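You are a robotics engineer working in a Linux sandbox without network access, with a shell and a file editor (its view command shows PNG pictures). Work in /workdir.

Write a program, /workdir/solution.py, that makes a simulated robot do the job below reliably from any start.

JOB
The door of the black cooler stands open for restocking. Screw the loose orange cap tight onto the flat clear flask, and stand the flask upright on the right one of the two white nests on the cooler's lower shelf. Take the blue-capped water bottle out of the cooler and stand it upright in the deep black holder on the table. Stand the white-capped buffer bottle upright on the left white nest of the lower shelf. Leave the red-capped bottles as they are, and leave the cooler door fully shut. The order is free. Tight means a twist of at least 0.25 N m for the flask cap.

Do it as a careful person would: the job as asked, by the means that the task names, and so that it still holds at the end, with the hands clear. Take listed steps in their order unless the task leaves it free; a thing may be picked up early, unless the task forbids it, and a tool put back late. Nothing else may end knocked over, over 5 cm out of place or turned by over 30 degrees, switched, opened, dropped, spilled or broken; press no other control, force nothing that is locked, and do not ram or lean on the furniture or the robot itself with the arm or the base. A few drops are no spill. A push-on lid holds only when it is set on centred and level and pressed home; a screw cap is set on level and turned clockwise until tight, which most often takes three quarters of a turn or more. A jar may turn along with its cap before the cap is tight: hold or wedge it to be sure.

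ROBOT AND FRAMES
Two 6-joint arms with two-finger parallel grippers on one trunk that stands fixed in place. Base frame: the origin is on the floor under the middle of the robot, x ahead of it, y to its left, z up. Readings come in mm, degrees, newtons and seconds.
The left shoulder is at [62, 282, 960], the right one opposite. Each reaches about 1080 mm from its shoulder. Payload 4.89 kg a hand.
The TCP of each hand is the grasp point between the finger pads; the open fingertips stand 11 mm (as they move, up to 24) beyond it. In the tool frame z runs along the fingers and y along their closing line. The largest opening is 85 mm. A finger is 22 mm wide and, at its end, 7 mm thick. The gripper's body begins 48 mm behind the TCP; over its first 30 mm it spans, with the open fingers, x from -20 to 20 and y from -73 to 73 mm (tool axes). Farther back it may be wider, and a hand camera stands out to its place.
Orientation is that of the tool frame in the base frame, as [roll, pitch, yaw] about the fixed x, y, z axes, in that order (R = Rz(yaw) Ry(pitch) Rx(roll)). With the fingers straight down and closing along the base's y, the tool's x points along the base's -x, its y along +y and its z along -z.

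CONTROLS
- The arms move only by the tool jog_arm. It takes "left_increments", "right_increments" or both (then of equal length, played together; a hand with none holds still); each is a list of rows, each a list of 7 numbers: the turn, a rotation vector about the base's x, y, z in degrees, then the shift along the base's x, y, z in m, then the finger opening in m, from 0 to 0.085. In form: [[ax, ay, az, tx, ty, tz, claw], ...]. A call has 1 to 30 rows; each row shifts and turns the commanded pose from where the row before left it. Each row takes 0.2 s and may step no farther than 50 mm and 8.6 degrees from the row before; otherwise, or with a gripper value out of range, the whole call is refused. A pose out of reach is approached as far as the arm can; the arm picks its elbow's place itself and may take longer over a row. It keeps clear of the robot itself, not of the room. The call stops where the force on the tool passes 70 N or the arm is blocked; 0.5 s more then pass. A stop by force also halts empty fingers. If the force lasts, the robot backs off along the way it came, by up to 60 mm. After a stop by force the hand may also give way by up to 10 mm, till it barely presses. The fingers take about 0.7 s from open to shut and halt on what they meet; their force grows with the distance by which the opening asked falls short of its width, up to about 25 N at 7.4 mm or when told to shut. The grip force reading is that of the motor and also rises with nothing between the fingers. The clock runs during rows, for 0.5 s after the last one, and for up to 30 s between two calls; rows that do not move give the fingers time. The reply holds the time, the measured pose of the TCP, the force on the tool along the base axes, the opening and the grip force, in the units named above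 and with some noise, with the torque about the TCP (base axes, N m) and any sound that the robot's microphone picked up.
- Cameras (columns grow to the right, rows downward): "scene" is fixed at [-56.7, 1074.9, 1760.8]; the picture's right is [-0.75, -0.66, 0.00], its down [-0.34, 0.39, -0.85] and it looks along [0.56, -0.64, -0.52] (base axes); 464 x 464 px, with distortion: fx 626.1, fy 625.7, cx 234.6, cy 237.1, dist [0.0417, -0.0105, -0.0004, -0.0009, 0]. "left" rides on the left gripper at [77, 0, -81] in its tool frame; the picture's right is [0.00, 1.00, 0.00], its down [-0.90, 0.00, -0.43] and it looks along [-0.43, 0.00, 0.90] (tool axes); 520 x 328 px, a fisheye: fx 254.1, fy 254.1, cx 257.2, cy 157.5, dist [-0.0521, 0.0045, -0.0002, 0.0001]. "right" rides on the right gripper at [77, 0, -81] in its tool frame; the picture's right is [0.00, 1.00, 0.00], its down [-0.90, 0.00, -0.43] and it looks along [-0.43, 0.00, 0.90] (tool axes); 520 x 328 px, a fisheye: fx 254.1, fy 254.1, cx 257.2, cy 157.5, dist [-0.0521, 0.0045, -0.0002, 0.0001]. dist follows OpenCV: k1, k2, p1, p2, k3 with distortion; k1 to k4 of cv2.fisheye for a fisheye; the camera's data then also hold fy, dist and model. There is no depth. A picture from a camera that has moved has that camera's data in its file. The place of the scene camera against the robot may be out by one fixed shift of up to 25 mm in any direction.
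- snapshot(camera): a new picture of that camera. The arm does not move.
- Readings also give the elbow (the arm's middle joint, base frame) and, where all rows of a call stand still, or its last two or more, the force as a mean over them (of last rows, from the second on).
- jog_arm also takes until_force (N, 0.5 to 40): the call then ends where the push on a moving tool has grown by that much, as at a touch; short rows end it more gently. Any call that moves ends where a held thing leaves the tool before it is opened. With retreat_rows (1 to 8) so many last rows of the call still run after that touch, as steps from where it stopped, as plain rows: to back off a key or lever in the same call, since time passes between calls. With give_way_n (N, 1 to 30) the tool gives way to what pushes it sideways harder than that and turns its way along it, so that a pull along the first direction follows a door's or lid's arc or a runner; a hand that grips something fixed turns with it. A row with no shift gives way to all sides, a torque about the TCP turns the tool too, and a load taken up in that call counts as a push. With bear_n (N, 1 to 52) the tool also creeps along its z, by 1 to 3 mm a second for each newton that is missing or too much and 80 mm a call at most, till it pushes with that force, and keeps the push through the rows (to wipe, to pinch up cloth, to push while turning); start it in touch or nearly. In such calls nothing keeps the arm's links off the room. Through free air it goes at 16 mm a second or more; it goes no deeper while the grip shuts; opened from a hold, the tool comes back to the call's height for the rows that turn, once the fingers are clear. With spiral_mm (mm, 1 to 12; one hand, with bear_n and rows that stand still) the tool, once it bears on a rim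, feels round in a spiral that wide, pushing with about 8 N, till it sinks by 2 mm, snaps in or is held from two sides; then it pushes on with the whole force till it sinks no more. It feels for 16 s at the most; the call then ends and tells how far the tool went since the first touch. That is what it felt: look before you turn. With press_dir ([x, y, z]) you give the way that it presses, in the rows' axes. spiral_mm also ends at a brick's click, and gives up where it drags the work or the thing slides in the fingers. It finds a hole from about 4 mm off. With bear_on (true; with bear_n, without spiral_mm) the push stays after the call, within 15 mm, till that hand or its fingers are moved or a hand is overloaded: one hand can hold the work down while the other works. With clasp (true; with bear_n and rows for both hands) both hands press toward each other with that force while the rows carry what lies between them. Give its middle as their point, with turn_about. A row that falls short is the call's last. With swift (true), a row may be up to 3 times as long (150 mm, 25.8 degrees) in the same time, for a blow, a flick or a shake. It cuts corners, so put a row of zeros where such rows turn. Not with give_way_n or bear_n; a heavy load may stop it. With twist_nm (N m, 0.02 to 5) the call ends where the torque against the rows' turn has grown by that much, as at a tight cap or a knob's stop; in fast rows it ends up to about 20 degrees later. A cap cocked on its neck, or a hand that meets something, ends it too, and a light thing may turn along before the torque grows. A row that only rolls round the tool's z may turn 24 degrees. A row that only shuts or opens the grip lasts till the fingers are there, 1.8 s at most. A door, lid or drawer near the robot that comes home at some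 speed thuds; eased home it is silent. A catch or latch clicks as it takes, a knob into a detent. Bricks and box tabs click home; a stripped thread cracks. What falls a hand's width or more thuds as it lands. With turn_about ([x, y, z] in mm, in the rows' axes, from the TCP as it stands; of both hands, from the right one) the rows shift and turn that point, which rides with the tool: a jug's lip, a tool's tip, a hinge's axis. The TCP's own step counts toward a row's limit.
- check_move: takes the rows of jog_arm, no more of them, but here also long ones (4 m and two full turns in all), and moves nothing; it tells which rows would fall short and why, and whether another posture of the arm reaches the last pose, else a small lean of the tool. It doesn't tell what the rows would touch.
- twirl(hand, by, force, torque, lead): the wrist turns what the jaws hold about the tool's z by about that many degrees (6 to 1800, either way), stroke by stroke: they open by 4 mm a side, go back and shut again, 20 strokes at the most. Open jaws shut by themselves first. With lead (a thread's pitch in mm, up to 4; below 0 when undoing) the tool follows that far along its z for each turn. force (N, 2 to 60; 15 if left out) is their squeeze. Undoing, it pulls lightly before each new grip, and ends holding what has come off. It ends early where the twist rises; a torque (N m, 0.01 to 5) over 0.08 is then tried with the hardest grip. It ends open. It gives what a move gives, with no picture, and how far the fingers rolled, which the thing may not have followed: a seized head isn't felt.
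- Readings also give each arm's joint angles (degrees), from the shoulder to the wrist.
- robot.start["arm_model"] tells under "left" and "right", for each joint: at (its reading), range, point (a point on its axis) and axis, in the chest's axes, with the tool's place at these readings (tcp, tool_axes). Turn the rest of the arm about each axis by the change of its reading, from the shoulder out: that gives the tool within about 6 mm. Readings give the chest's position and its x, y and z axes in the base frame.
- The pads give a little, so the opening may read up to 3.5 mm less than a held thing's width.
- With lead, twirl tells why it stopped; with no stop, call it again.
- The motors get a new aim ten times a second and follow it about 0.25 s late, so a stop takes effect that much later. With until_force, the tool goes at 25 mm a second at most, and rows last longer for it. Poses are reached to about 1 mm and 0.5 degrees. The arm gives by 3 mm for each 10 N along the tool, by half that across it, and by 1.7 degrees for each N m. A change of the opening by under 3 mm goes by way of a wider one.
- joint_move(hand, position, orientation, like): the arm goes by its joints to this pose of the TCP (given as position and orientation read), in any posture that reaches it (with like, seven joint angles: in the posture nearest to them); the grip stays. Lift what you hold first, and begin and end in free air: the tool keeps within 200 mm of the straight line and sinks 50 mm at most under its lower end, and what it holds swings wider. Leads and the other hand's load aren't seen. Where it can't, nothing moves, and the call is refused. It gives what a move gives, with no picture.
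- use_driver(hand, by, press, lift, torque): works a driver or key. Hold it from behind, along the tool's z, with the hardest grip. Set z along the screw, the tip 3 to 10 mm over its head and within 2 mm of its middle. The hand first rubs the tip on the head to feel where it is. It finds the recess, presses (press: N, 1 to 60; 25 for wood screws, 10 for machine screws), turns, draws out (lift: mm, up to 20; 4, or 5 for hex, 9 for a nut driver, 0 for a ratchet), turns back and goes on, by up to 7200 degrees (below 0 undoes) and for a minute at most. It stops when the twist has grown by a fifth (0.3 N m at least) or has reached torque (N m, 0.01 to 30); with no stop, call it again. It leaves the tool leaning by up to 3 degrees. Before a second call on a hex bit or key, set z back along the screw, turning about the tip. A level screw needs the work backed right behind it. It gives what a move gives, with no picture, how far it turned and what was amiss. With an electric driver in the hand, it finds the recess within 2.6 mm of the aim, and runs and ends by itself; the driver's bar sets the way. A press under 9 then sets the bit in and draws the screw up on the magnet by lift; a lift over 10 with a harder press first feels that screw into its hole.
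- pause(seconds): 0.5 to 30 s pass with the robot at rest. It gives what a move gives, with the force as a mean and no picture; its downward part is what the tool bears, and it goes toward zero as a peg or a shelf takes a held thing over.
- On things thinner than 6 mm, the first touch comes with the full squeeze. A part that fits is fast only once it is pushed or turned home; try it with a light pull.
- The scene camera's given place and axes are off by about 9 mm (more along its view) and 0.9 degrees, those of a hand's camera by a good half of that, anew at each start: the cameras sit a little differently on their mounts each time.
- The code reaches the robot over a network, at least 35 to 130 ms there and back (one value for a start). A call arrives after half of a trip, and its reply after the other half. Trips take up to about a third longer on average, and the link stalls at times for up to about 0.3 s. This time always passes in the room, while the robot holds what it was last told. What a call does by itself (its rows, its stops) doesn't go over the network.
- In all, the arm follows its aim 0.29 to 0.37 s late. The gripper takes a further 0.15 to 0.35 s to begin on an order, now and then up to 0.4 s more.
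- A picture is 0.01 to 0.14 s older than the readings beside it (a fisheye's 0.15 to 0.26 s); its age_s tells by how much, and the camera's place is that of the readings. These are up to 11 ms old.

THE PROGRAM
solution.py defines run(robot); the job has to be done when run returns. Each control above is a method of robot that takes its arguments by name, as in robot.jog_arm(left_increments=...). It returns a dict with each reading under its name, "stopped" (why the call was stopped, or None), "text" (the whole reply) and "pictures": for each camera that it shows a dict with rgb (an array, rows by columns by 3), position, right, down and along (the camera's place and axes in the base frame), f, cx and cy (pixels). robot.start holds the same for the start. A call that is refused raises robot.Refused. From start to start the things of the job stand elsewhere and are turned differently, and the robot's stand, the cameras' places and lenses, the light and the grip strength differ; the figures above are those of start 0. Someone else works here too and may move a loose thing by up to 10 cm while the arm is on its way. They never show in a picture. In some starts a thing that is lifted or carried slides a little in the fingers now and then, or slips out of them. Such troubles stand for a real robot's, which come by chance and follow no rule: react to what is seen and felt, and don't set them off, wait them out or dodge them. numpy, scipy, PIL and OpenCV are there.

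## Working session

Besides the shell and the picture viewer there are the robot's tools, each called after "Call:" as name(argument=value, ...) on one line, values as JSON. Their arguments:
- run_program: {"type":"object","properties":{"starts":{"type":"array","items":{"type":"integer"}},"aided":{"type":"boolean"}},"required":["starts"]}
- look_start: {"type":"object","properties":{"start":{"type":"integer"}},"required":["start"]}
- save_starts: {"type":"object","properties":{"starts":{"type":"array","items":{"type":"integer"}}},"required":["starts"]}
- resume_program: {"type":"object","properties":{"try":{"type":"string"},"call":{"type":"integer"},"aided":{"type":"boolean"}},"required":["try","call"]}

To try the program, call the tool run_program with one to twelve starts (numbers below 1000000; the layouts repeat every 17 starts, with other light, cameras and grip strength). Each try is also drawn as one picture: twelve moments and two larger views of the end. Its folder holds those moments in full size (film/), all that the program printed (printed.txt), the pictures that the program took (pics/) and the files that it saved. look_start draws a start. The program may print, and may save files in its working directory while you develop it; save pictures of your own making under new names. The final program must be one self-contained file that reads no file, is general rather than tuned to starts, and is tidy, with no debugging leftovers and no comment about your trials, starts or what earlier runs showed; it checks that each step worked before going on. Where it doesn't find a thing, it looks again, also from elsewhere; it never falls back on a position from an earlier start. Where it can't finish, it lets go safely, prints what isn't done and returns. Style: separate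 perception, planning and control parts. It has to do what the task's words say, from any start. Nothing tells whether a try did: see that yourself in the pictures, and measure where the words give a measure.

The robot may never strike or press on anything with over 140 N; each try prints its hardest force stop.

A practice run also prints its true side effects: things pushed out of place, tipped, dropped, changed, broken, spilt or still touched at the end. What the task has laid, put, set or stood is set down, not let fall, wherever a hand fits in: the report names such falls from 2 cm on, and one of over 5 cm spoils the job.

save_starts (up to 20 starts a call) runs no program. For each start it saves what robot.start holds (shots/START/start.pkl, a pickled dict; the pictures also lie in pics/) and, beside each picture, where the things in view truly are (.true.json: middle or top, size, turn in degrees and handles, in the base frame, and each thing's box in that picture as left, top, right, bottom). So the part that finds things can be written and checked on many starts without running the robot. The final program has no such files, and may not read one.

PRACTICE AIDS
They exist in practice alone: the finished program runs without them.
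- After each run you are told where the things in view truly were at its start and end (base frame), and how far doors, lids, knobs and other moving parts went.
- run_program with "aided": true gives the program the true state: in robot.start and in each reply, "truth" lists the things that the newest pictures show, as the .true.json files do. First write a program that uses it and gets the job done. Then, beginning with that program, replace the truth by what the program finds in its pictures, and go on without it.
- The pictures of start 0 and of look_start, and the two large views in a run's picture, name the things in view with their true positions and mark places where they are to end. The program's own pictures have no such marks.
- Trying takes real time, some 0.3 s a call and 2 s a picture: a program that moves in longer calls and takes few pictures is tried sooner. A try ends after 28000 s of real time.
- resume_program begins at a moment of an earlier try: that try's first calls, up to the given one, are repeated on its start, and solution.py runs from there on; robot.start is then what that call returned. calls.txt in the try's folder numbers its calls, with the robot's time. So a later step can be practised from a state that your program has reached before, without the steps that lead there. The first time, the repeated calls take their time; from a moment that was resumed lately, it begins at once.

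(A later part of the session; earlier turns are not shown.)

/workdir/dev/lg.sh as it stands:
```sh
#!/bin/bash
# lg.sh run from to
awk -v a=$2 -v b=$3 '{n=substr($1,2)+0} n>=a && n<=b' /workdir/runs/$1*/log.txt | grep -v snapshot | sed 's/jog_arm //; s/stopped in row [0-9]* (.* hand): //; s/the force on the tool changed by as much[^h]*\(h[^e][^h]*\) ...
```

Call:
run_program(starts=[100,101,102,103,104,105])

```text
start 100: the program ran to its end; ended at 436 s after 200 calls; force stops 0; side effects: none; picture: runs/044_start100/film.png
truly, at the start (base frame, mm): culture flask middle [859.0, 373.0, 878.0], turned -1.0 degrees; lower right cooler nest top [800.0, -135.0, 1015.0], turned -90.0 degrees; sterile water bottle middle [832.0, -7.0, 1103.0], turned 175.0 degrees; deep plate holder seat top [690.0, 383.0, 806.0], turned -90.0 degrees; buffer bottle middle [666.0, 635.0, 888.0], turned 85.0 degrees; lower left cooler nest top [800.0, 0.0, 1015.0], turned -90.0 degrees; cooler door middle [408.0, -206.0, 1289.0], turned to 65.0 degrees (shut 0.0, open 120.0)
truly, at the end (base frame, mm): culture flask middle [800.0, -136.0, 1093.0], turned 168.0 degrees; lower right cooler nest top [800.0, -135.0, 1015.0], turned -90.0 degrees; sterile water bottle middle [692.0, 383.0, 894.0], turned 174.0 degrees; deep plate holder seat top [690.0, 383.0, 806.0], turned -90.0 degrees; buffer bottle middle [799.0, 0.0, 1103.0], turned 65.0 degrees; lower left cooler nest top [800.0, 0.0, 1015.0], turned -90.0 degrees; cooler door middle [679.0, -50.0, 1289.0], turned to -0.0 degrees (shut 0.0, open 120.0); bottle cap middle [692.0, 383.0, 975.0], turned 174.0 degrees; bottle cap middle [799.0, 0.0, 1184.0], turned 65.0 degrees; deep plate holder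 middle [690.0, 383.0, 821.0], turned -90.0 degrees; bottle cap middle [900.0, 145.0, 1170.0], turned -86.0 degrees; medium bottle middle [900.0, 145.0, 1409.0], turned -95.0 degrees
truly, parts that move: cooler door turns from 0 (shut) to 120 (open) degrees: 65 at the start, 0 to 65 on the way, -0 at the end
The job is done.
calls 200 t 435.8 cpu 16

start 101: the program ran to its end; ended at 396 s after 175 calls; force stops 0; side effects: none; picture: runs/044_start101/film.png
truly, at the start (base frame, mm): culture flask middle [878.0, 332.0, 878.0], turned -71.0 degrees; lower right cooler nest top [800.0, -135.0, 1015.0], turned -90.0 degrees; sterile water bottle middle [824.0, -5.0, 1103.0], turned 35.0 degrees; deep plate holder seat top [662.0, 420.0, 806.0], turned -90.0 degrees; buffer bottle middle [788.0, 614.0, 888.0], turned 150.0 degrees; lower left cooler nest top [800.0, 0.0, 1015.0], turned -90.0 degrees; cooler door middle [408.0, -206.0, 1289.0], turned to 65.0 degrees (shut 0.0, open 120.0)
truly, at the end (base frame, mm): culture flask middle [799.0, -135.0, 1093.0], turned 168.0 degrees; lower right cooler nest top [800.0, -135.0, 1015.0], turned -90.0 degrees; sterile water bottle middle [663.0, 419.0, 894.0], turned 33.0 degrees; deep plate holder seat top [662.0, 420.0, 806.0], turned -90.0 degrees; buffer bottle middle [798.0, -1.0, 1103.0], turned 122.0 degrees; lower left cooler nest top [800.0, 0.0, 1015.0], turned -90.0 degrees; cooler door middle [679.0, -50.0, 1289.0], turned to -0.0 degrees (shut 0.0, open 120.0); bottle cap middle [663.0, 419.0, 975.0], turned 33.0 degrees; bottle cap middle [798.0, -1.0, 1184.0], turned 122.0 degrees; deep plate holder middle [662.0, 420.0, 821.0], turned -90.0 degrees; bottle cap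 middle [900.0, 145.0, 1170.0], turned -86.0 degrees; medium bottle middle [900.0, 145.0, 1409.0], turned -95.0 degrees
truly, parts that move: cooler door turns from 0 (shut) to 120 (open) degrees: 65 at the start, -0 to 65 on the way, -0 at the end
[106]     in_hand flask change [-4.   0.   2.6] tilt 2.1
The job is done.
calls 175 t 396.2 cpu 18

start 102: the program ran to its end; ended at 396 s after 173 calls; force stops 0; side effects: none; picture: runs/044_start102/film.png
truly, at the start (base frame, mm): culture flask middle [867.0, 376.0, 878.0], turned 23.0 degrees; lower right cooler nest top [800.0, -135.0, 1015.0], turned -90.0 degrees; sterile water bottle middle [800.0, 0.0, 1103.0], turned -90.0 degrees; deep plate holder seat top [690.0, 372.0, 806.0], turned -90.0 degrees; buffer bottle middle [697.0, 603.0, 888.0], turned 81.0 degrees; lower left cooler nest top [800.0, 0.0, 1015.0], turned -90.0 degrees; cooler door middle [408.0, -206.0, 1289.0], turned to 65.0 degrees (shut 0.0, open 120.0)
truly, at the end (base frame, mm): culture flask middle [800.0, -135.0, 1093.0], turned 168.0 degrees; lower right cooler nest top [800.0, -135.0, 1015.0], turned -90.0 degrees; sterile water bottle middle [692.0, 373.0, 894.0], turned -85.0 degrees; deep plate holder seat top [690.0, 372.0, 806.0], turned -90.0 degrees; buffer bottle middle [800.0, 0.0, 1103.0], turned 74.0 degrees; lower left cooler nest top [800.0, 0.0, 1015.0], turned -90.0 degrees; cooler door middle [679.0, -50.0, 1289.0], turned to -0.0 degrees (shut 0.0, open 120.0); bottle cap middle [692.0, 373.0, 975.0], turned -85.0 degrees; bottle cap middle [800.0, 0.0, 1184.0], turned 74.0 degrees; deep plate holder middle [690.0, 372.0, 821.0], turned -90.0 degrees; bottle cap middle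 [900.0, 145.0, 1170.0], turned -86.0 degrees; medium bottle middle [900.0, 145.0, 1409.0], turned -95.0 degrees
truly, parts that move: cooler door turns from 0 (shut) to 120 (open) degrees: 65 at the start, 0 to 65 on the way, -0 at the end
The job is done.
calls 173 t 396.1 cpu 15

start 103: the program ran to its end; ended at 407 s after 185 calls; force stops 0; side effects: none; picture: runs/044_start103/film.png
truly, at the start (base frame, mm): culture flask middle [874.0, 411.0, 878.0], turned -88.0 degrees; lower right cooler nest top [800.0, -135.0, 1015.0], turned -90.0 degrees; sterile water bottle middle [800.0, 0.0, 1103.0], turned -90.0 degrees; deep plate holder seat top [690.0, 346.0, 806.0], turned -90.0 degrees; buffer bottle middle [662.0, 561.0, 888.0], turned 44.0 degrees; lower left cooler nest top [800.0, 0.0, 1015.0], turned -90.0 degrees; cooler door middle [408.0, -206.0, 1289.0], turned to 65.0 degrees (shut 0.0, open 120.0); bottle cap middle [662.0, 561.0, 969.0], turned 44.0 degrees
truly, at the end (base frame, mm): culture flask middle [800.0, -134.0, 1093.0], turned 167.0 degrees; lower right cooler nest top [800.0, -135.0, 1015.0], turned -90.0 degrees; sterile water bottle middle [690.0, 344.0, 894.0], turned -85.0 degrees; deep plate holder seat top [690.0, 346.0, 806.0], turned -90.0 degrees; buffer bottle middle [801.0, -1.0, 1103.0], turned 39.0 degrees; lower left cooler nest top [800.0, 0.0, 1015.0], turned -90.0 degrees; cooler door middle [679.0, -50.0, 1289.0], turned to -0.0 degrees (shut 0.0, open 120.0); bottle cap middle [690.0, 344.0, 975.0], turned -85.0 degrees; bottle cap middle [801.0, -1.0, 1184.0], turned 39.0 degrees; deep plate holder middle [690.0, 346.0, 821.0], turned -90.0 degrees; bottle cap middle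 [900.0, 145.0, 1170.0], turned -86.0 degrees; medium bottle middle [900.0, 145.0, 1409.0], turned -95.0 degrees
truly, parts that move: cooler door turns from 0 (shut) to 120 (open) degrees: 65 at the start, 0 to 65 on the way, -0 at the end
The job is done.
calls 185 t 406.7 cpu 16

start 104: the program ran to its end; ended at 434 s after 202 calls; force stops 0; side effects: none; picture: runs/044_start104/film.png
truly, at the start (base frame, mm): culture flask middle [883.0, 433.0, 878.0], turned -3.0 degrees; lower right cooler nest top [800.0, -135.0, 1015.0], turned -90.0 degrees; sterile water bottle middle [800.0, 0.0, 1103.0], turned -90.0 degrees; deep plate holder seat top [690.0, 357.0, 806.0], turned -90.0 degrees; buffer bottle middle [739.0, 611.0, 888.0], turned 4.0 degrees; lower left cooler nest top [800.0, 0.0, 1015.0], turned -90.0 degrees; cooler door middle [408.0, -206.0, 1289.0], turned to 65.0 degrees (shut 0.0, open 120.0)
truly, at the end (base frame, mm): culture flask middle [797.0, -135.0, 1093.0], turned 168.0 degrees; lower right cooler nest top [800.0, -135.0, 1015.0], turned -90.0 degrees; sterile water bottle middle [689.0, 357.0, 894.0], turned -79.0 degrees; deep plate holder seat top [690.0, 357.0, 806.0], turned -90.0 degrees; buffer bottle middle [801.0, 1.0, 1103.0], turned 5.0 degrees; lower left cooler nest top [800.0, 0.0, 1015.0], turned -90.0 degrees; cooler door middle [679.0, -50.0, 1289.0], turned to -0.0 degrees (shut 0.0, open 120.0); bottle cap middle [689.0, 357.0, 975.0], turned -79.0 degrees; bottle cap middle [801.0, 1.0, 1184.0], turned 5.0 degrees; deep plate holder middle [690.0, 357.0, 821.0], turned -90.0 degrees; bottle cap middle [900.0, 145.0, 1170.0], turned -86.0 degrees; medium bottle middle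 [900.0, 145.0, 1409.0], turned -95.0 degrees
truly, parts that move: cooler door turns from 0 (shut) to 120 (open) degrees: 65 at the start, 0 to 65 on the way, -0 at the end
[127]     in_hand flask change [-6.4 -0.   1.5] tilt 0.8
The job is done.
calls 202 t 434.0 cpu 18

start 105: the program ran to its end; ended at 393 s after 180 calls; force stops 0; side effects: none; picture: runs/044_start105/film.png
truly, at the start (base frame, mm): culture flask middle [842.0, 416.0, 878.0], turned -65.0 degrees; lower right cooler nest top [800.0, -85.0, 1015.0], turned -90.0 degrees; sterile water bottle middle [819.0, 46.0, 1103.0], turned -54.0 degrees; deep plate holder seat top [690.0, 520.0, 806.0], turned -90.0 degrees; buffer bottle middle [739.0, 720.0, 888.0], turned -1.0 degrees; lower left cooler nest top [800.0, 50.0, 1015.0], turned -90.0 degrees; cooler door middle [408.0, -156.0, 1289.0], turned to 65.0 degrees (shut 0.0, open 120.0); bottle cap middle [739.0, 720.0, 969.0], turned -1.0 degrees
truly, at the end (base frame, mm): culture flask middle [800.0, -85.0, 1093.0], turned 168.0 degrees; lower right cooler nest top [800.0, -85.0, 1015.0], turned -90.0 degrees; sterile water bottle middle [689.0, 521.0, 894.0], turned -54.0 degrees; deep plate holder seat top [690.0, 520.0, 806.0], turned -90.0 degrees; buffer bottle middle [800.0, 50.0, 1103.0], turned -45.0 degrees; lower left cooler nest top [800.0, 50.0, 1015.0], turned -90.0 degrees; cooler door middle [679.0, 0.0, 1289.0], turned to -0.0 degrees (shut 0.0, open 120.0); bottle cap middle [689.0, 521.0, 975.0], turned -54.0 degrees; deep plate holder middle [690.0, 520.0, 821.0], turned -90.0 degrees; bottle cap middle [800.0, 50.0, 1184.0], turned -45.0 degrees; bottle cap middle [900.0, 195.0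, 1170.0], turned -86.0 degrees; medium bottle middle [900.0, 195.0, 1409.0], turned -95.0 degrees
truly, parts that move: cooler door turns from 0 (shut) to 120 (open) degrees: 65 at the start, 0 to 65 on the way, -0 at the end
The job is done.
calls 180 t 392.8 cpu 16
```

```bash
cd /workdir; for r in runs/044*; do echo -n "$r: "; grep "_twist_tight" $r/log.txt | grep twist_nm | sed 's/.*T \[[^,]*, [^,]*, \([-0-9.]*\)\].*/\1/' | tr '\n' ' '; echo; grep -o "jog_arm [_a-z]* .*heard.*" $r/log.txt | sed 's/{.*heard/ heard/' | cut -c1-120; done; dev/lg.sh 044_start102 50 84 | cut -c1-170
```

```text
runs/044_start100: -0.01 0.07 0.03 0.0 0.05 0.04 0.03 0.01 0.05 0.11 0.26 0.42 
jog_arm shut_door  heard: click
runs/044_start101: 0.0 0.02 0.03 0.03 0.03 0.03 0.03 0.0 -0.01 0.08 0.19 0.32 0.45 
jog_arm shut_door  heard: click
runs/044_start102: 0.05 0.01 0.0 0.03 0.03 0.04 0.0 0.06 0.0 0.03 0.09 0.23 0.4 
jog_arm shut_door  heard: click
runs/044_start103: 0.01 0.01 0.04 0.02 0.0 0.03 0.0 0.03 0.04 0.02 0.18 0.33 0.45 
jog_arm shut_door  heard: click
runs/044_start104: 0.01 0.02 0.04 0.05 0.05 0.07 0.03 0.02 -0.03 0.08 0.07 0.24 0.36 0.47 
jog_arm shut_door  heard: click
runs/044_start105: 0.02 0.06 0.03 0.04 0.05 0.02 0.05 -0.01 0.02 0.06 0.06 0.19 0.33 0.44 
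jog_arm shut_door  heard: click
[50 122s] _tighten r [-354.9, 90.0, 1021.3] w 75.0 F [-0.6, 0.5, -0.3] T [0.0, -0.02, 0.0] 
[51 125s] _tighten l [-340.8, 238.3, 1130.3] w 28.0 F [0.3, -0.3, -0.7] T [0.01, -0.04, 0.02] 
[52 125s]     in_hand flask change [0. 0. 0.] tilt 0.2
[53 127s] _tighten l [-339.8, 179.3, 1114.9] w 28.0 F [0.4, 0.1, -0.9] T [-0.02, 0.0, -0.01] 
[54 129s] _tighten r [-341.1, 174.2, 1019.8] w 75.0 F [0.4, 0.9, 0.6] T [0.01, 0.0, 0.02] 
[55 131s] _tighten r [-341.1, 174.1, 1019.8] w 38.8 F [0.2, 0.1, 0.2] T [-0.03, -0.07, 0.03] 
[56 132s] _twist_tight {'twist_nm': 0.6} l [-339.8, 179.3, 1114.7] w 28.0 F [0.0, -0.1, -0.7] T [0.02, 0.04, 0.05] 
[57 134s] _twist_tight {'twist_nm': 0.6} l [-339.9, 179.2, 1114.6] w 28.0 F [-0.9, 0.3, 0.3] T [0.0, 0.0, 0.01] 
[58 135s] _twist_tight {'twist_nm': 0.6} l [-339.7, 179.6, 1114.4] w 28.0 F [-0.2, 0.1, 0.2] T [0.01, 0.0, 0.0] 
[59 137s] _twist_tight {'twist_nm': 0.6} l [-339.8, 179.7, 1114.4] w 28.0 F [-1.2, -0.6, -0.9] T [0.0, -0.05, 0.03] 
[60 138s] _twist_tight {'twist_nm': 0.6} l [-340.2, 179.6, 1114.2] w 28.0 F [-0.3, 0.5, -0.6] T [-0.01, 0.0, 0.03] 
[61 140s] _twist_tight {'twist_nm': 0.6} l [-340.3, 179.6, 1114.2] w 28.0 F [-0.8, 0.2, -1.2] T [-0.02, -0.02, 0.04] 
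[62 141s] _twist_tight {'twist_nm': 0.6} l [-339.9, 179.4, 1114.2] w 28.0 F [-2.0, 1.5, -1.2] T [0.04, 0.05, 0.0] 
[63 143s] _twist_tight {'twist_nm': 0.6} l [-340.3, 179.6, 1114.1] w 28.0 F [-1.6, 0.6, -1.6] T [0.0, -0.02, 0.06] 
[64 144s] _twist_tight {'twist_nm': 0.6} l [-340.3, 179.9, 1114.4] w 28.0 F [-1.8, 0.3, -3.1] T [-0.03, 0.0, 0.0] 
[65 146s] _twist_tight {'twist_nm': 0.6} l [-340.5, 179.9, 1114.4] w 28.0 F [-1.7, 0.4, -2.6] T [-0.01, -0.04, 0.03] 
[66 147s] _twist_tight {'twist_nm': 0.6} l [-340.2, 179.7, 1114.4] w 28.0 F [-2.1, 1.2, -3.5] T [-0.06, -0.07, 0.09] 
[67 149s] _twist_tight {'twist_nm': 0.6} l [-340.6, 179.9, 1114.3] w 28.0 F [-2.0, 0.8, -3.7] T [-0.04, -0.06, 0.23] 
[68 150s] _twist_tight {'twist_nm': 0.6} l [-340.2, 179.8, 1114.3] w 28.0 F [-1.6, 1.6, -3.3] T [0.0, -0.06, 0.4] 
[69 152s] _tighten r [-340.5, 174.0, 1020.2] w 75.4 F [0.2, 0.3, 0.4] T [0.0, 0.01, -0.03] 
[70 154s] _tighten r [-356.4, 91.4, 1020.1] w 75.4 F [0.4, -0.3, 0.3] T [0.02, 0.03, 0.03] 
[71 161s] _tighten r [-141.6, -407.4, 1200.8] w 75.4 F [-0.7, 0.2, 0.1] T [0.01, -0.01, 0.04] 
[72 162s] _tighten r [-121.0, -435.4, 1197.7] w 75.4 F [0.6, -0.4, -0.8] T [0.02, 0.0, 0.0] 
[73 163s] _tighten l [-339.3, 240.4, 1129.6] w 28.0 F [0.5, 0.0, -0.7] T [0.0, 0.01, 0.02] 
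[74 170s] _tighten l [201.4, 252.3, 1158.5] w 28.0 F [0.3, -0.1, -0.8] T [-0.03, 0.01, 0.01] 
[75 172s] _tighten l [232.5, 285.7, 1158.9] w 28.0 F [-0.5, 0.2, -1.1] T [-0.03, 0.04, 0.0] 
[76 174s] _tighten l [499.8, 429.0, 1170.0] w 28.0 F [0.1, 0.1, -1.2] T [0.01, 0.01, -0.01] 
[77 180s] _travel l [500.7, 431.4, 1169.9] w 28.0 F [-0.2, 0.3, -0.6] T [-0.03, -0.01, -0.01] 
[78 180s]     in_hand flask change [0. 0. 0.] tilt 0.3
[78 180s]    find black holder True q 0.78 guesses 1 err None
[79 187s] _lower {'until_force': 6} l [662.1, 450.7, 1169.4] w 28.0 F [0.7, 0.1, -1.4] T [0.02, 0.01, -0.05] 
[80 187s]     in_hand flask change [0. 0. 0.] tilt 0.3
[81 195s] _lower {'until_force': 6} l [821.6, 439.7, 1156.8] w 28.0 F [0.1, 0.1, -0.4] T [-0.01, 0.01, 0.01] 
[82 195s]     in_hand flask change [0. 0. 0.] tilt 0.3
[83 202s] _feel_for_seat {'until_force': 3} l [821.5, 440.1, 1067.2] w 28.0 F [-0.1, 0.1, -0.2] T [-0.01, 0.01, -0.01] 
[84 208s] _feel_for_seat {'until_force': 3} l [821.8, 440.0, 976.5] w 28.0 F [0.5, 0.1, -0.5] T [0.01, 0.01, 0.01] 
```

View /workdir/runs/044_start102/film.png

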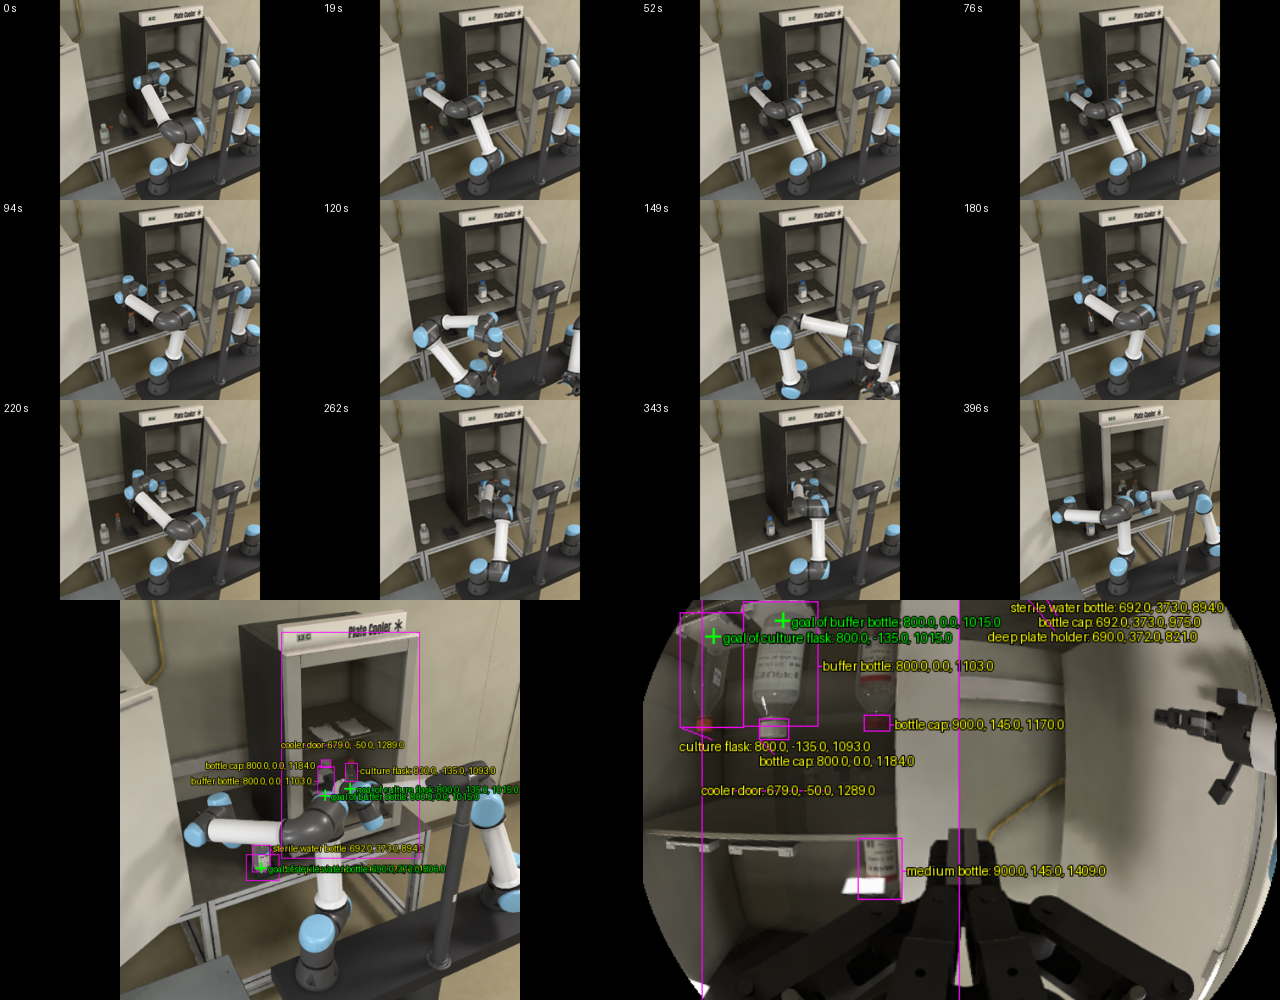

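```bash
cd /workdir && cat build.sh && ./build.sh && wc -l solution.py src/*.py && awk 'length>120' solution.py | wc -l
```

```text
#!/bin/bash
# usage: build.sh [dev]
cd /workdir
python3 - "$1" "${2:-{\}}" <<'P'
import sys
parts=[open(f'src/{n}.py').read().strip('\n') for n in ('p0_head','p1_perception','p2_planning','p3_control','p4_job')]
if sys.argv[1]=='dev': parts.append(open('dev/trace.py').read().replace('TEST = {}','TEST = '+sys.argv[2]).strip('\n'))
open('solution.py','w').write('\n\n\n'.join(parts)+'\n')
P
python3 -c "import ast;ast.parse(open('/workdir/solution.py').read())" && wc -l solution.py
1874 solution.py
  1874 solution.py
   129 src/p0_head.py
   558 src/p1_perception.py
   576 src/p2_planning.py
   139 src/p3_control.py
   470 src/p4_job.py
  3746 total
2
```

```bash
cd /workdir && cat src/p0_head.py && sed -n 1,420p src/p1_perception.py
```

```text
"""Cap the flask, restock the cooler and shut its door.

Parts: geometry, perception (edge models fitted to hand-camera pictures), planning
(kinematics and clearance), control (checked moves) and the job itself.
Lengths are in mm and angles in degrees, in the robot's base frame unless noted.
"""
from collections import namedtuple
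from contextlib import contextmanager, suppress
from copy import copy
from functools import cached_property, partial

import cv2
import numpy as np
from scipy.spatial.transform import Rotation

# ======================================================================================
# Geometry
# ======================================================================================

EX, EY, EZ = np.eye(3)

TABLE_Z = 800.0
SHELF_Z, NEST_Z = 1001.0, 1015.0
HOLDER_FLOOR = 6.0
CAP_HEIGHT = 17.0
NECK_WIDTHS = (11.0, 24.4)  # the neck is oval
FLASK_HEIGHT, BOTTLE_HEIGHT = 156.0, 179.0
BALANCE_HEIGHT = 60.0  # the flask and the bottles swivel about a point this high

# The bench frame rides with the furniture; it equals the base frame when the robot
# stands at its nominal place.
TABLE_EDGE = 588.0
LEFT_NEST = np.array([800.0, 0.0, NEST_Z])
RIGHT_NEST = np.array([800.0, -135.0, NEST_Z])
DOOR_HINGE = np.array([666.0, -341.0, 0.0])
DOOR_LENGTH = 575.0


class Unfinished(Exception):
    """A step cannot be completed."""


def turn(axis, angle):
    """Rotation matrix about a unit axis."""
    x, y, z = axis
    cross = np.array([[0, -z, y], [z, 0, -x], [-y, x, 0]])
    angle = np.radians(angle)
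    return np.eye(3) + np.sin(angle) * cross + (1 - np.cos(angle)) * cross @ cross


def heading(vector):
    return np.degrees(np.arctan2(vector[1], vector[0]))


def wrap(angle, period=360.0):
    return (angle + period / 2) % period - period / 2


def unit(vectors):
    return vectors / (np.linalg.norm(vectors, axis=-1, keepdims=True) + 1e-12)


def rotation_between(start, end):
    """Rotation vector, in degrees, that takes one orientation to another."""
    return Rotation.from_matrix(end @ start.T).as_rotvec(degrees=True)


def pointing(azimuth, pitch, roll=0.0):
    """Tool axes with the fingers along an azimuth, pitched down; roll 0 has the camera on top."""
    level = np.array([[0.0, 0, 1], [0, -1, 0], [1, 0, 0]])
    return turn(EZ, azimuth) @ turn(EY, pitch) @ level @ turn(EZ, roll)


def downward(yaw):
    """Tool axes with the fingers straight down; the camera faces along the yaw."""
    return pointing(yaw, 90, 180)


class Pose:
    """A position with axes (the columns of a rotation matrix)."""

    def __init__(self, position, axes=np.eye(3)):
        self.position = np.array(position, float)
        self.axes = np.array(axes, float)

    def __matmul__(self, other):
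        return Pose(self.outward(other.position), self.axes @ other.axes)

    def inverse(self):
        return Pose(-self.position @ self.axes, self.axes.T)

    def outward(self, points):
        return np.asarray(points) @ self.axes.T + self.position

    def inward(self, points):
        return (np.asarray(points) - self.position) @ self.axes

    def shifted(self, shift):
        return Pose(self.position + shift, self.axes)

    def turned(self, axis, angle, pivot):
        rotation = turn(axis, angle)
        return Pose(pivot + rotation @ (self.position - pivot), rotation @ self.axes)

    def at_height(self, z):
        return Pose((*self.position[:2], z), self.axes)

    def distance(self, other):
        return np.linalg.norm(self.position - other.position)

    @property
    def yaw(self):
        return heading(self.axes[:, 0])

    @property
    def pitch(self):
        """How far the z axis dips below the level."""
        return -np.degrees(np.arcsin(np.clip(self.axes[2, 2], -1, 1)))


def upright(position, yaw=0.0):
    return Pose(position, turn(EZ, yaw))


def fingertip_reach(opening):
    """How far the fingertips stand beyond the TCP."""
    return 24.0 - 13.0 * (max(opening, 0.0) / 85.0) ** 3


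# ======================================================================================
# Perception
# ======================================================================================

# Picture channels. An outline is expected to be higher inside than outside in its channel.
LIGHT, SLATE, ORANGE, BLUE = range(4)
CLEAR_EDGE = np.array([2.0, 4.0, 4.0, 4.0])
EDGE_BLEED = 0.3  # pixels by which blur widens an outline

Part = namedtuple("Part", "vertices channel")
Edges = namedtuple("Edges", "points tangents channels")
Freedom = namedtuple("Freedom", "axis pivot spread")
Match = namedtuple("Match", "pose quality")
Load = namedtuple("Load", "thing in_hand width")


def round_part(channel, *rings):
    """A convex solid of revolution from (radius, height) rings."""
    angles = np.linspace(0, 2 * np.pi, 48, endpoint=False)
    return Part(np.array([(r * np.cos(a), r * np.sin(a), z) for r, z in rings for a in angles]),
                channel)


def block_part(channel, *levels, corner=1.0, middle=(0, 0, 0)):
    """A convex solid from (length, width, height) rectangles with rounded corners."""
    angles = np.radians([quarter + a for quarter in (0, 90, 180, 270) for a in (1, 30, 60, 89)])
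    around = np.column_stack([np.cos(angles), np.sin(angles)])
    rings = []
    for length, width, z in levels:
        radius = min(corner, width / 2)
        ring = np.sign(around) * (length / 2 - radius, width / 2 - radius) + radius * around
        rings.append(np.column_stack([ring, np.full(len(ring), z)]))
    return Part(np.vstack(rings) + middle, channel)


# A shape is a tuple of convex parts, origin under its middle; earlier parts hide later ones.
LOOSE_CAP = (round_part(ORANGE, (14.3, 0.3), (14.7, 15.2), (13.4, 17)),)
UPTURNED_CAP = (round_part(ORANGE, (13.4, 0), (14.7, 1.8), (14.3, 16.7)),)
ROLLED_CAP = (Part(Pose((-8.5, 0, 14.6), turn(EY, 90)).outward(LOOSE_CAP[0].vertices), ORANGE),)
COLLAR = (round_part(ORANGE, (14.3, 136.8), (14.4, 138.6)),)
SEATED_TOP = (round_part(ORANGE, (13.9, 136.5), (14.5, 147), (14.4, 160.3), (13.7, 161.8)),)
SCREWED_TOP = (round_part(ORANGE, (13.9, 136.5), (14.5, 144), (14.4, 157.1), (13.7, 158.6)),)
FLASK_BODY = block_part(LIGHT, (81.2, 37.8, 0.7), (81.4, 38.8, 91.6), (25, 10.5, 131), corner=9.0)
BOTTLE_CAP_RINGS = ((20.1, 159.1), (20.2, 177), (19.2, 178.5))
BLUE_TOP = (round_part(BLUE, (19.7, 153.5), *BOTTLE_CAP_RINGS),)
WHITE_TOP = (round_part(LIGHT, *BOTTLE_CAP_RINGS),)
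BOTTLE_BODY = round_part(LIGHT, (34.2, 0), (36.6, 4), (36.6, 121), (17.5, 152.6))
HOLDER = (block_part(SLATE, (139.2, 97, 1), (140.2, 95.5, 31.4)),)
NESTS = tuple(block_part(LIGHT, (140.8, 97.2, -5.2), (139.2, 98.7, -1.4), middle=nest - LEFT_NEST)
              for nest in (LEFT_NEST, RIGHT_NEST))
DOOR_RAIL = (block_part(SLATE, (520, 42, 820), (520, 42, 872), middle=(310, -13, 0)),)


def outline(shape, eye, count=40):
    """Points along the silhouettes of a shape as seen from an eye in the shape's frame."""
    found, nearer = [], []
    for part in shape:
        along = unit(part.vertices.mean(0) - eye)
        right = unit(np.cross(along, EX if abs(along[0]) < 0.7 else EY))
        basis = np.column_stack([right, np.cross(along, right), along])

        def flatten(points, basis=basis):
            local = (points - eye) @ basis
            return (1000 * local[:, :2] / np.maximum(local[:, 2:], 1.0)).astype(np.float32)

        flat = flatten(part.vertices)
        order = cv2.convexHull(flat, returnPoints=False)[:, 0]
        ring = part.vertices[np.append(order, order[0])]
        spans = np.linalg.norm(np.diff(flat[np.append(order, order[0])], axis=0), axis=1)
        marks = np.append(0, np.cumsum(spans))
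        stops = (np.arange(count) + 0.5) * marks[-1] / count
        side = np.searchsorted(marks, stops) - 1
        steps = ring[side + 1] - ring[side]
        points = ring[side] + steps * ((stops - marks[side]) / spans[side])[:, None]
        shown = np.ones(count, bool)
        for cover, cover_flatten in nearer:
            shown &= [cv2.pointPolygonTest(cover, tuple(map(float, p)), True) < -8
                      for p in cover_flatten(points)]
        nearer.append((flat[order], flatten))
        found.append((points[shown], unit(steps[shown]), np.full(shown.sum(), part.channel)))
    return Edges(*map(np.concatenate, zip(*found)))


class Mount:
    """The correction from a hand camera's stated place to its true one."""

    def __init__(self):
        self.error = np.zeros(6)

    @property
    def pose(self):
        return Pose(self.error[:3], Rotation.from_rotvec(self.error[3:], degrees=True).as_matrix())


class View:
    """One fisheye picture with the pose of the hand that took it."""

    def __init__(self, picture, hand, opening, mount):
        self.rgb = np.asarray(picture["rgb"], np.float32)
        self.stated = Pose(picture["position"],
                           np.column_stack([picture[key] for key in ("right", "down", "along")]))
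        self.focal = np.array([picture["f"], picture["fy"]])
        self.centre = np.array([picture["cx"], picture["cy"]])
        self.distortion = np.array(picture["dist"][:4])
        self.hand, self.opening, self.mount = hand, opening, mount
        self._slopes = {}

    @property
    def camera(self):
        return self.stated @ self.mount.pose

    def _stretch(self, angle):
        square = angle * angle
        k1, k2, k3, k4 = self.distortion
        return 1 + square * (k1 + square * (k2 + square * (k3 + square * k4)))

    def project(self, points):
        local = self.camera.inward(points)
        radius = np.hypot(local[..., 0], local[..., 1]) + 1e-9
        angle = np.minimum(np.arctan2(radius, local[..., 2]), 1.6)
        scale = angle * self._stretch(angle) / radius
        return local[..., :2] * scale[..., None] * self.focal + self.centre

    @cached_property
    def channels(self):
        light = 60 * np.log(self.rgb.mean(2) + 15)
        blueness = 180 * np.log((self.rgb[..., 2] + 15) / (self.rgb[..., 0] + 15))
        slate = cv2.GaussianBlur(blueness - 0.4 * light, (0, 0), 0.8)
        red, green, blue = np.moveaxis(25 * np.sqrt(self.rgb + 5), -1, 0)
        orange = np.minimum(red - green, np.maximum(3 * (green - blue), 0) + 10)
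        return np.stack([light, slate, orange, blue - red])

    def slopes(self, blur):
        """Channel gradients, as rise per blur width: [channel, row, column, direction]."""
        if blur not in self._slopes:
            smooth = [cv2.GaussianBlur(c, (0, 0), blur) for c in self.channels]
            self._slopes[blur] = np.stack([np.stack(np.gradient(c)[::-1], -1) for c in smooth]) * max(blur, 1)
        return self._slopes[blur]

    @cached_property
    def lens_area(self):
        rows, columns = np.indices(self.rgb.shape[:2])
        inside = np.hypot(columns - self.centre[0], rows - self.centre[1]) < self.rgb.shape[1] / 2 - 8
        inside[:3], inside[-3:], inside[:, :3], inside[:, -3:] = False, False, False, False
        return inside

    @cached_property
    def free_area(self):
        """The part of the picture that the gripper does not cover."""
        tip, gap = fingertip_reach(self.opening), self.opening / 2
        blocks = [((12, gap - 1, gap + 10, tip + 1), (12, gap - 1, gap + 18, tip - 40)),
                  ((19, gap - 2, gap + 22, tip - 42), (20, 0, 62, -72))]
        solids = [self.hand.outward([(sign * x, side * y, z) for x, inner, outer, z in block
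                                     for sign in (-1, 1) for y in (inner, outer)])
                  for side in (-1, 1) for block in blocks]
        return self.lens_area & ~self._covered(solids)

    def _covered(self, solids):
        mask = np.zeros(self.rgb.shape[:2], np.uint8)
        for corners in solids:
            if self.camera.inward(corners)[:, 2].min() > 0:
                cv2.fillConvexPoly(mask, cv2.convexHull(self.project(corners).astype(np.int32)), 1)
        return cv2.dilate(mask, np.ones((5, 5), np.uint8)).astype(bool)

    def behind(self, covers):
        """The same view without the parts that some (shape, pose) covers hide."""
        view = copy(self)
        view.free_area = self.free_area & ~self._covered(
            [pose.outward(part.vertices) for shape, pose in covers for part in shape])
        return view

    def cells(self, pixels, in_hand=False):
        """Rows and columns of pixels, and which of them can be seen."""
        height, width = self.rgb.shape[:2]
        rows = np.clip(np.rint(pixels[..., 1]), 0, height - 1).astype(int)
        columns = np.clip(np.rint(pixels[..., 0]), 0, width - 1).astype(int)
        return rows, columns, (self.lens_area if in_hand else self.free_area)[rows, columns]

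    def trace(self, shape, pose):
        """A shape's outline in the base frame, with its pixels, inward normals and channels."""
        edges = outline(shape, pose.inward(self.camera.position))
        points = pose.outward(edges.points)
        pixels = self.project(points)
        run = unit(self.project(pose.outward(edges.points + 0.1 * edges.tangents)) - pixels)
        return points, pixels, np.column_stack([-run[:, 1], run[:, 0]]), edges.channels


def edge_offsets(view, shape, pose, reach, in_hand=False):
    """Where the picture's edges lie relative to a shape's outline.

    Returns the outline points, the pixels that each moves along its normal per mm, the
    offsets in pixels and the strengths of the edges (0 to 1, NaN where hidden).
    """
    points, pixels, normals, channels = view.trace(shape, pose)
    steps = np.arange(-reach - 0.5, reach + 0.51, 0.25)
    line = (pixels[:, None] + steps[:, None] * normals[:, None]).astype(np.float32)
    rise = np.zeros(line.shape[:2])
    for channel in np.unique(channels):
        rows = channels == channel
        slope = cv2.remap(view.slopes(0.7)[channel], line[rows, :, 0], line[rows, :, 1], cv2.INTER_CUBIC)
        rise[rows] = (slope * normals[rows, None]).sum(-1) / CLEAR_EDGE[channel]
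    before, middle, after = rise[:, :-4], rise[:, 2:-2], rise[:, 4:]
    peaks = np.where((middle >= rise[:, 1:-3]) & (middle >= rise[:, 3:-1]) & (middle > 0), middle, 0)
    best = (np.sqrt(peaks) * np.exp(-0.5 * (steps[2:-2] / reach) ** 2)).argmax(1)
    pick = np.arange(len(best)), best
    curve = np.minimum(before[pick] - 2 * middle[pick] + after[pick], -1e-6)
    between = np.clip(0.25 * (before[pick] - after[pick]) / curve, -0.25, 0.25)
    offsets = steps[2:-2][best] + between + EDGE_BLEED
    strengths = np.where(view.cells(pixels, in_hand)[2], np.tanh(peaks[pick]) ** 2, np.nan)
    rates = np.column_stack([((view.project(points + 0.1 * e) - pixels) * normals).sum(1) / 0.1
                             for e in np.eye(3)])
    return points, rates, offsets, strengths


def quality(views, shape, pose, in_hand=False):
    """The share of a shape's outline that lies on edges in the pictures."""
    hits, seen, total = 0.0, 0, 0
    for view in views:
        _, _, offsets, strengths = edge_offsets(view, shape, pose, 2.0, in_hand)
        hits += np.nansum(strengths * np.exp(-0.5 * (offsets / 1.2) ** 2))
        seen, total = seen + np.isfinite(strengths).sum(), max(total, len(offsets))
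    return hits / max(seen, 0.6 * total)


def standing(pose, oblong=False):
    """The ways in which a thing can move on a level surface."""
    shifts = [Freedom(EX, None, 30.0), Freedom(EY, None, 30.0)]
    return shifts + [Freedom(EZ, pose.position, 20.0)] * oblong


def _motion_rates(points, rates, freedoms):
    return np.column_stack([rates @ axis if pivot is None else
                            (rates * np.cross(np.radians(axis), points - pivot)).sum(1)
                            for axis, pivot, _ in freedoms])


def adjust(targets, reaches=(5, 3, 2, 1.5), calibrate=False, in_hand=False):
    """Fits (views, shape, pose, freedoms) targets to their pictures and returns the poses.

    With calibrate, the camera mount is fitted along with them.
    """
    poses = [target[2] for target in targets]
    starts = np.cumsum([6] + [len(target[3]) for target in targets])
    mount = targets[0][0][0].mount
    mount_spread = [6.0] * 3 + [0.7] * 3 if calibrate else [1e-4] * 6
    stiffness = 1 / np.square(mount_spread + [f.spread for target in targets for f in target[3]])
    moved = np.zeros(starts[-1])
    moved[:6] = mount.error * calibrate
    for reach in reaches:
        blocks = []
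        for (views, shape, _, freedoms), pose, start in zip(targets, poses, starts):
            for view in views:
                points, rates, offsets, strengths = edge_offsets(view, shape, pose, reach, in_hand)
                camera = view.camera
                mount_freedoms = [Freedom(axis, pivot, 0) for pivot in (None, camera.position)
                                  for axis in camera.axes.T]
                rows = np.zeros((len(points), starts[-1]))
                rows[:, :6] = -_motion_rates(points, rates, mount_freedoms)
                rows[:, start:start + len(freedoms)] = _motion_rates(points, rates, freedoms)
                blocks.append((rows, offsets, np.nan_to_num(strengths)))
        rows, offsets, strengths = map(np.concatenate, zip(*blocks))
        step = np.zeros(starts[-1])
        for tolerance in (reach, reach / 2, reach / 3):
            weights = strengths / (1 + ((offsets - rows @ step) / tolerance) ** 2) ** 2
            step = np.linalg.solve(rows.T @ (rows * weights[:, None]) + np.diag(stiffness),
                                   rows.T @ (weights * offsets) - stiffness * moved)
        moved += step
        if calibrate:
            mount.error = moved[:6].copy()
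        for index, (target, start) in enumerate(zip(targets, starts)):
            for (axis, pivot, _), amount in zip(target[3], step[start:]):
                pose = poses[index]
                poses[index] = pose.shifted(amount * axis) if pivot is None else pose.turned(axis, amount, pivot)
    return poses


def scan(views, shape, pose, shifts, step, in_hand=False):
    """Scores a shape at a pose moved by each of many shifts, which lie a step apart."""
    hits, seen, total = np.zeros(len(shifts)), np.zeros(len(shifts)), 0
    for view in views:
        points, _, normals, channels = view.trace(shape, pose)
        spacing = step * view.focal[0] / np.linalg.norm(points - view.camera.position, axis=1).min()
        slopes = view.slopes(1.5 if spacing < 4 else 2.5 if spacing < 7 else 4.0)
        rows, columns, shown = view.cells(view.project(points + shifts[:, None]), in_hand)
        rise = (slopes[channels, rows, columns] * normals).sum(-1) / CLEAR_EDGE[channels]
        hits += (np.tanh(np.maximum(rise, 0) / 1.5) * shown).sum(1)
        seen, total = seen + shown.sum(1), total + len(points)
    return hits / np.maximum(seen, 0.6 * total)


def grid(first, second, radius, step):
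    ticks = np.arange(-radius, radius + 0.1, step)
    return np.array([a * first + b * second for a in ticks for b in ticks])


def search(views, shape, guesses, radius=24.0, oblong=False, keep=4):
    """The best match of a standing thing within a radius of any of the guessed poses."""
    shifts = grid(EX, EY, radius, 4.0)
    ranked = []
    for guess in guesses:
        scores = scan(views, shape, guess, shifts, 4.0)
        ranked.append(Match(guess.shifted(shifts[scores.argmax()]), scores.max()))
    matches = []
    for pose, _ in sorted(ranked, key=lambda match: -match.quality)[:keep]:
        pose, = adjust([(views, shape, pose, standing(pose, oblong))])
        matches.append(Match(pose, quality(views, shape, pose)))
    return max(matches, key=lambda match: match.quality)


def tiles(frame, x_range, y_range, z, yaws=(0,)):
    """Guesses that cover an area of a level surface."""
    return [frame @ upright((x, y, z), yaw) for yaw in yaws
            for x in np.arange(x_range[0] + 24, x_range[1] + 24, 48)
            for y in np.arange(y_range[0] + 24, y_range[1] + 24, 48)]


def share_in_view(view, shape, pose):
    return view.cells(view.trace(shape, pose)[1])[2].mean()


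def is_hollow(views, pose):
    """Whether a cap shows its dark inside within a brighter rim."""
    def redness(radius):
        ring = pose.outward(round_part(ORANGE, (radius, CAP_HEIGHT)).vertices)
        return np.median([view.rgb[(*view.cells(view.project(ring))[:2], 0)] for view in views])

    return redness(5.0) < 0.85 * redness(12.5)


class Thing:
    """A loose thing: its coloured top, its body, its solid blocks and its last seen pose."""

    def __init__(self, name, top, body, blocks, grip_width=None, oblong=False):
        self.name, self.top, self.body, self.blocks = name, top, body, blocks
        self.grip_width, self.oblong = grip_width, oblong
        self.pose = None

    @property
    def shape(self):
        return self.top + self.body

    def lies_like(self, earlier):
        return (self.pose is not None and self.top is earlier.top and self.pose.distance(earlier.pose) < 6
                and abs(wrap(self.pose.yaw - earlier.pose.yaw, 180)) * self.oblong < 5)


class Scene:
    """What is known of the room; kept up to date from the left hand's pictures."""

    def __init__(self):
        bottle = [(74, 74, 140, 37), (42, 42, BOTTLE_HEIGHT, 21)]
        self.cap = Thing("orange cap", LOOSE_CAP, (), [(29, 29, CAP_HEIGHT, 14.5)], 28.3)
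        self.flask = Thing("flask", COLLAR, (FLASK_BODY,),
                           [(82, 39, 105, 9), (52, 29, 125, 9), (29, 29, 160, 14.5)], 38.7, oblong=True)
        self.water = Thing("water bottle", BLUE_TOP, (BOTTLE_BODY,), bottle, 72.5)
        self.buffer = Thing("buffer bottle", WHITE_TOP, (BOTTLE_BODY,), bottle, 72.5)
        self.holder = Thing("black holder", (), HOLDER, [(140, 98, 42, 1)], oblong=True)
        self.goods = [self.flask, self.water, self.buffer]
        self.things = [self.cap, *self.goods, self.holder]
        self.bench = None
        self.door_angle = None

    def in_cooler(self, position):
        x, y, _ = self.bench.inward(position)
        return x > 690 and y < 210

    def seat(self, thing):
        """Where a thing is to stand in the end."""
        if thing is self.water:
            return self.holder.pose.shifted(HOLDER_FLOOR * EZ)
        return self.bench @ Pose(RIGHT_NEST if thing is self.flask else LEFT_NEST)

    def is_seated(self, thing):
        return thing.pose is not None and thing.pose.distance(self.seat(thing)) < 13

    def find_bench(self, views):
        """Finds the furniture from the two nests of the lower shelf."""
        guesses = tiles(Pose((0, 0, 0)), (680, 920), (-120, 170), NEST_Z, (0, -5, 5))
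        pose, match = search(views, NESTS, guesses, oblong=True)
        if match > 0.45:
            self.bench = pose @ Pose(-LEFT_NEST)
        return match > 0.45

    def door(self, angle):
        """The door's frame: x runs from the hinge to the free edge, y points outward."""
        return self.bench @ upright(DOOR_HINGE, 90 + angle)

    def find_door(self, views):
        angles = np.arange(0.0, 121.0)
        scores = [scan(views, DOOR_RAIL, self.door(a), np.zeros((1, 3)), 8.0)[0] for a in angles]
        if max(scores) > 0.22:
            self.door_angle = angles[np.argmax(scores)]
        return max(scores) > 0.22

    def calibrate(self, cooler_views, table_views):
        """Finds the things on the table and fits the camera mount to all that was seen."""
        cap = search(table_views, LOOSE_CAP, self.table_tiles()).pose
        adjust([(table_views, LOOSE_CAP, cap, standing(cap))], (16, 12, 8, 5, 3, 2), calibrate=True)
        things = [thing for thing in (self.cap, self.flask, self.buffer, self.holder)
                  if self.find(thing, table_views, self.table_tiles())]
        if len(things) < 3:
            table_views[0].mount.error = np.zeros(6)
            return False
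        nests = search(cooler_views, NESTS, [self.bench @ Pose(LEFT_NEST)], oblong=True).pose
        targets = [(table_views, t.shape, t.pose, standing(t.pose, t.oblong)) for t in things]
        *poses, nests = adjust(targets + [(cooler_views, NESTS, nests, standing(nests, True))],
                               (4, 3, 2, 1.5, 1.5), calibrate=True)
        for thing, pose in zip(things, poses):
            thing.pose = pose
        self.bench = nests @ Pose(-LEFT_NEST)
        return True

    def table_tiles(self):
        return tiles(self.bench, (600, 1030), (240, 720), TABLE_Z)

    def cooler_tiles(self):
        return [guess for z in (NEST_Z, SHELF_Z) for guess in tiles(self.bench, (735, 925), (-220, 120), z)]

    def _uncovered(self, thing, view):
        """A view without the parts where other things stand before a thing."""
```

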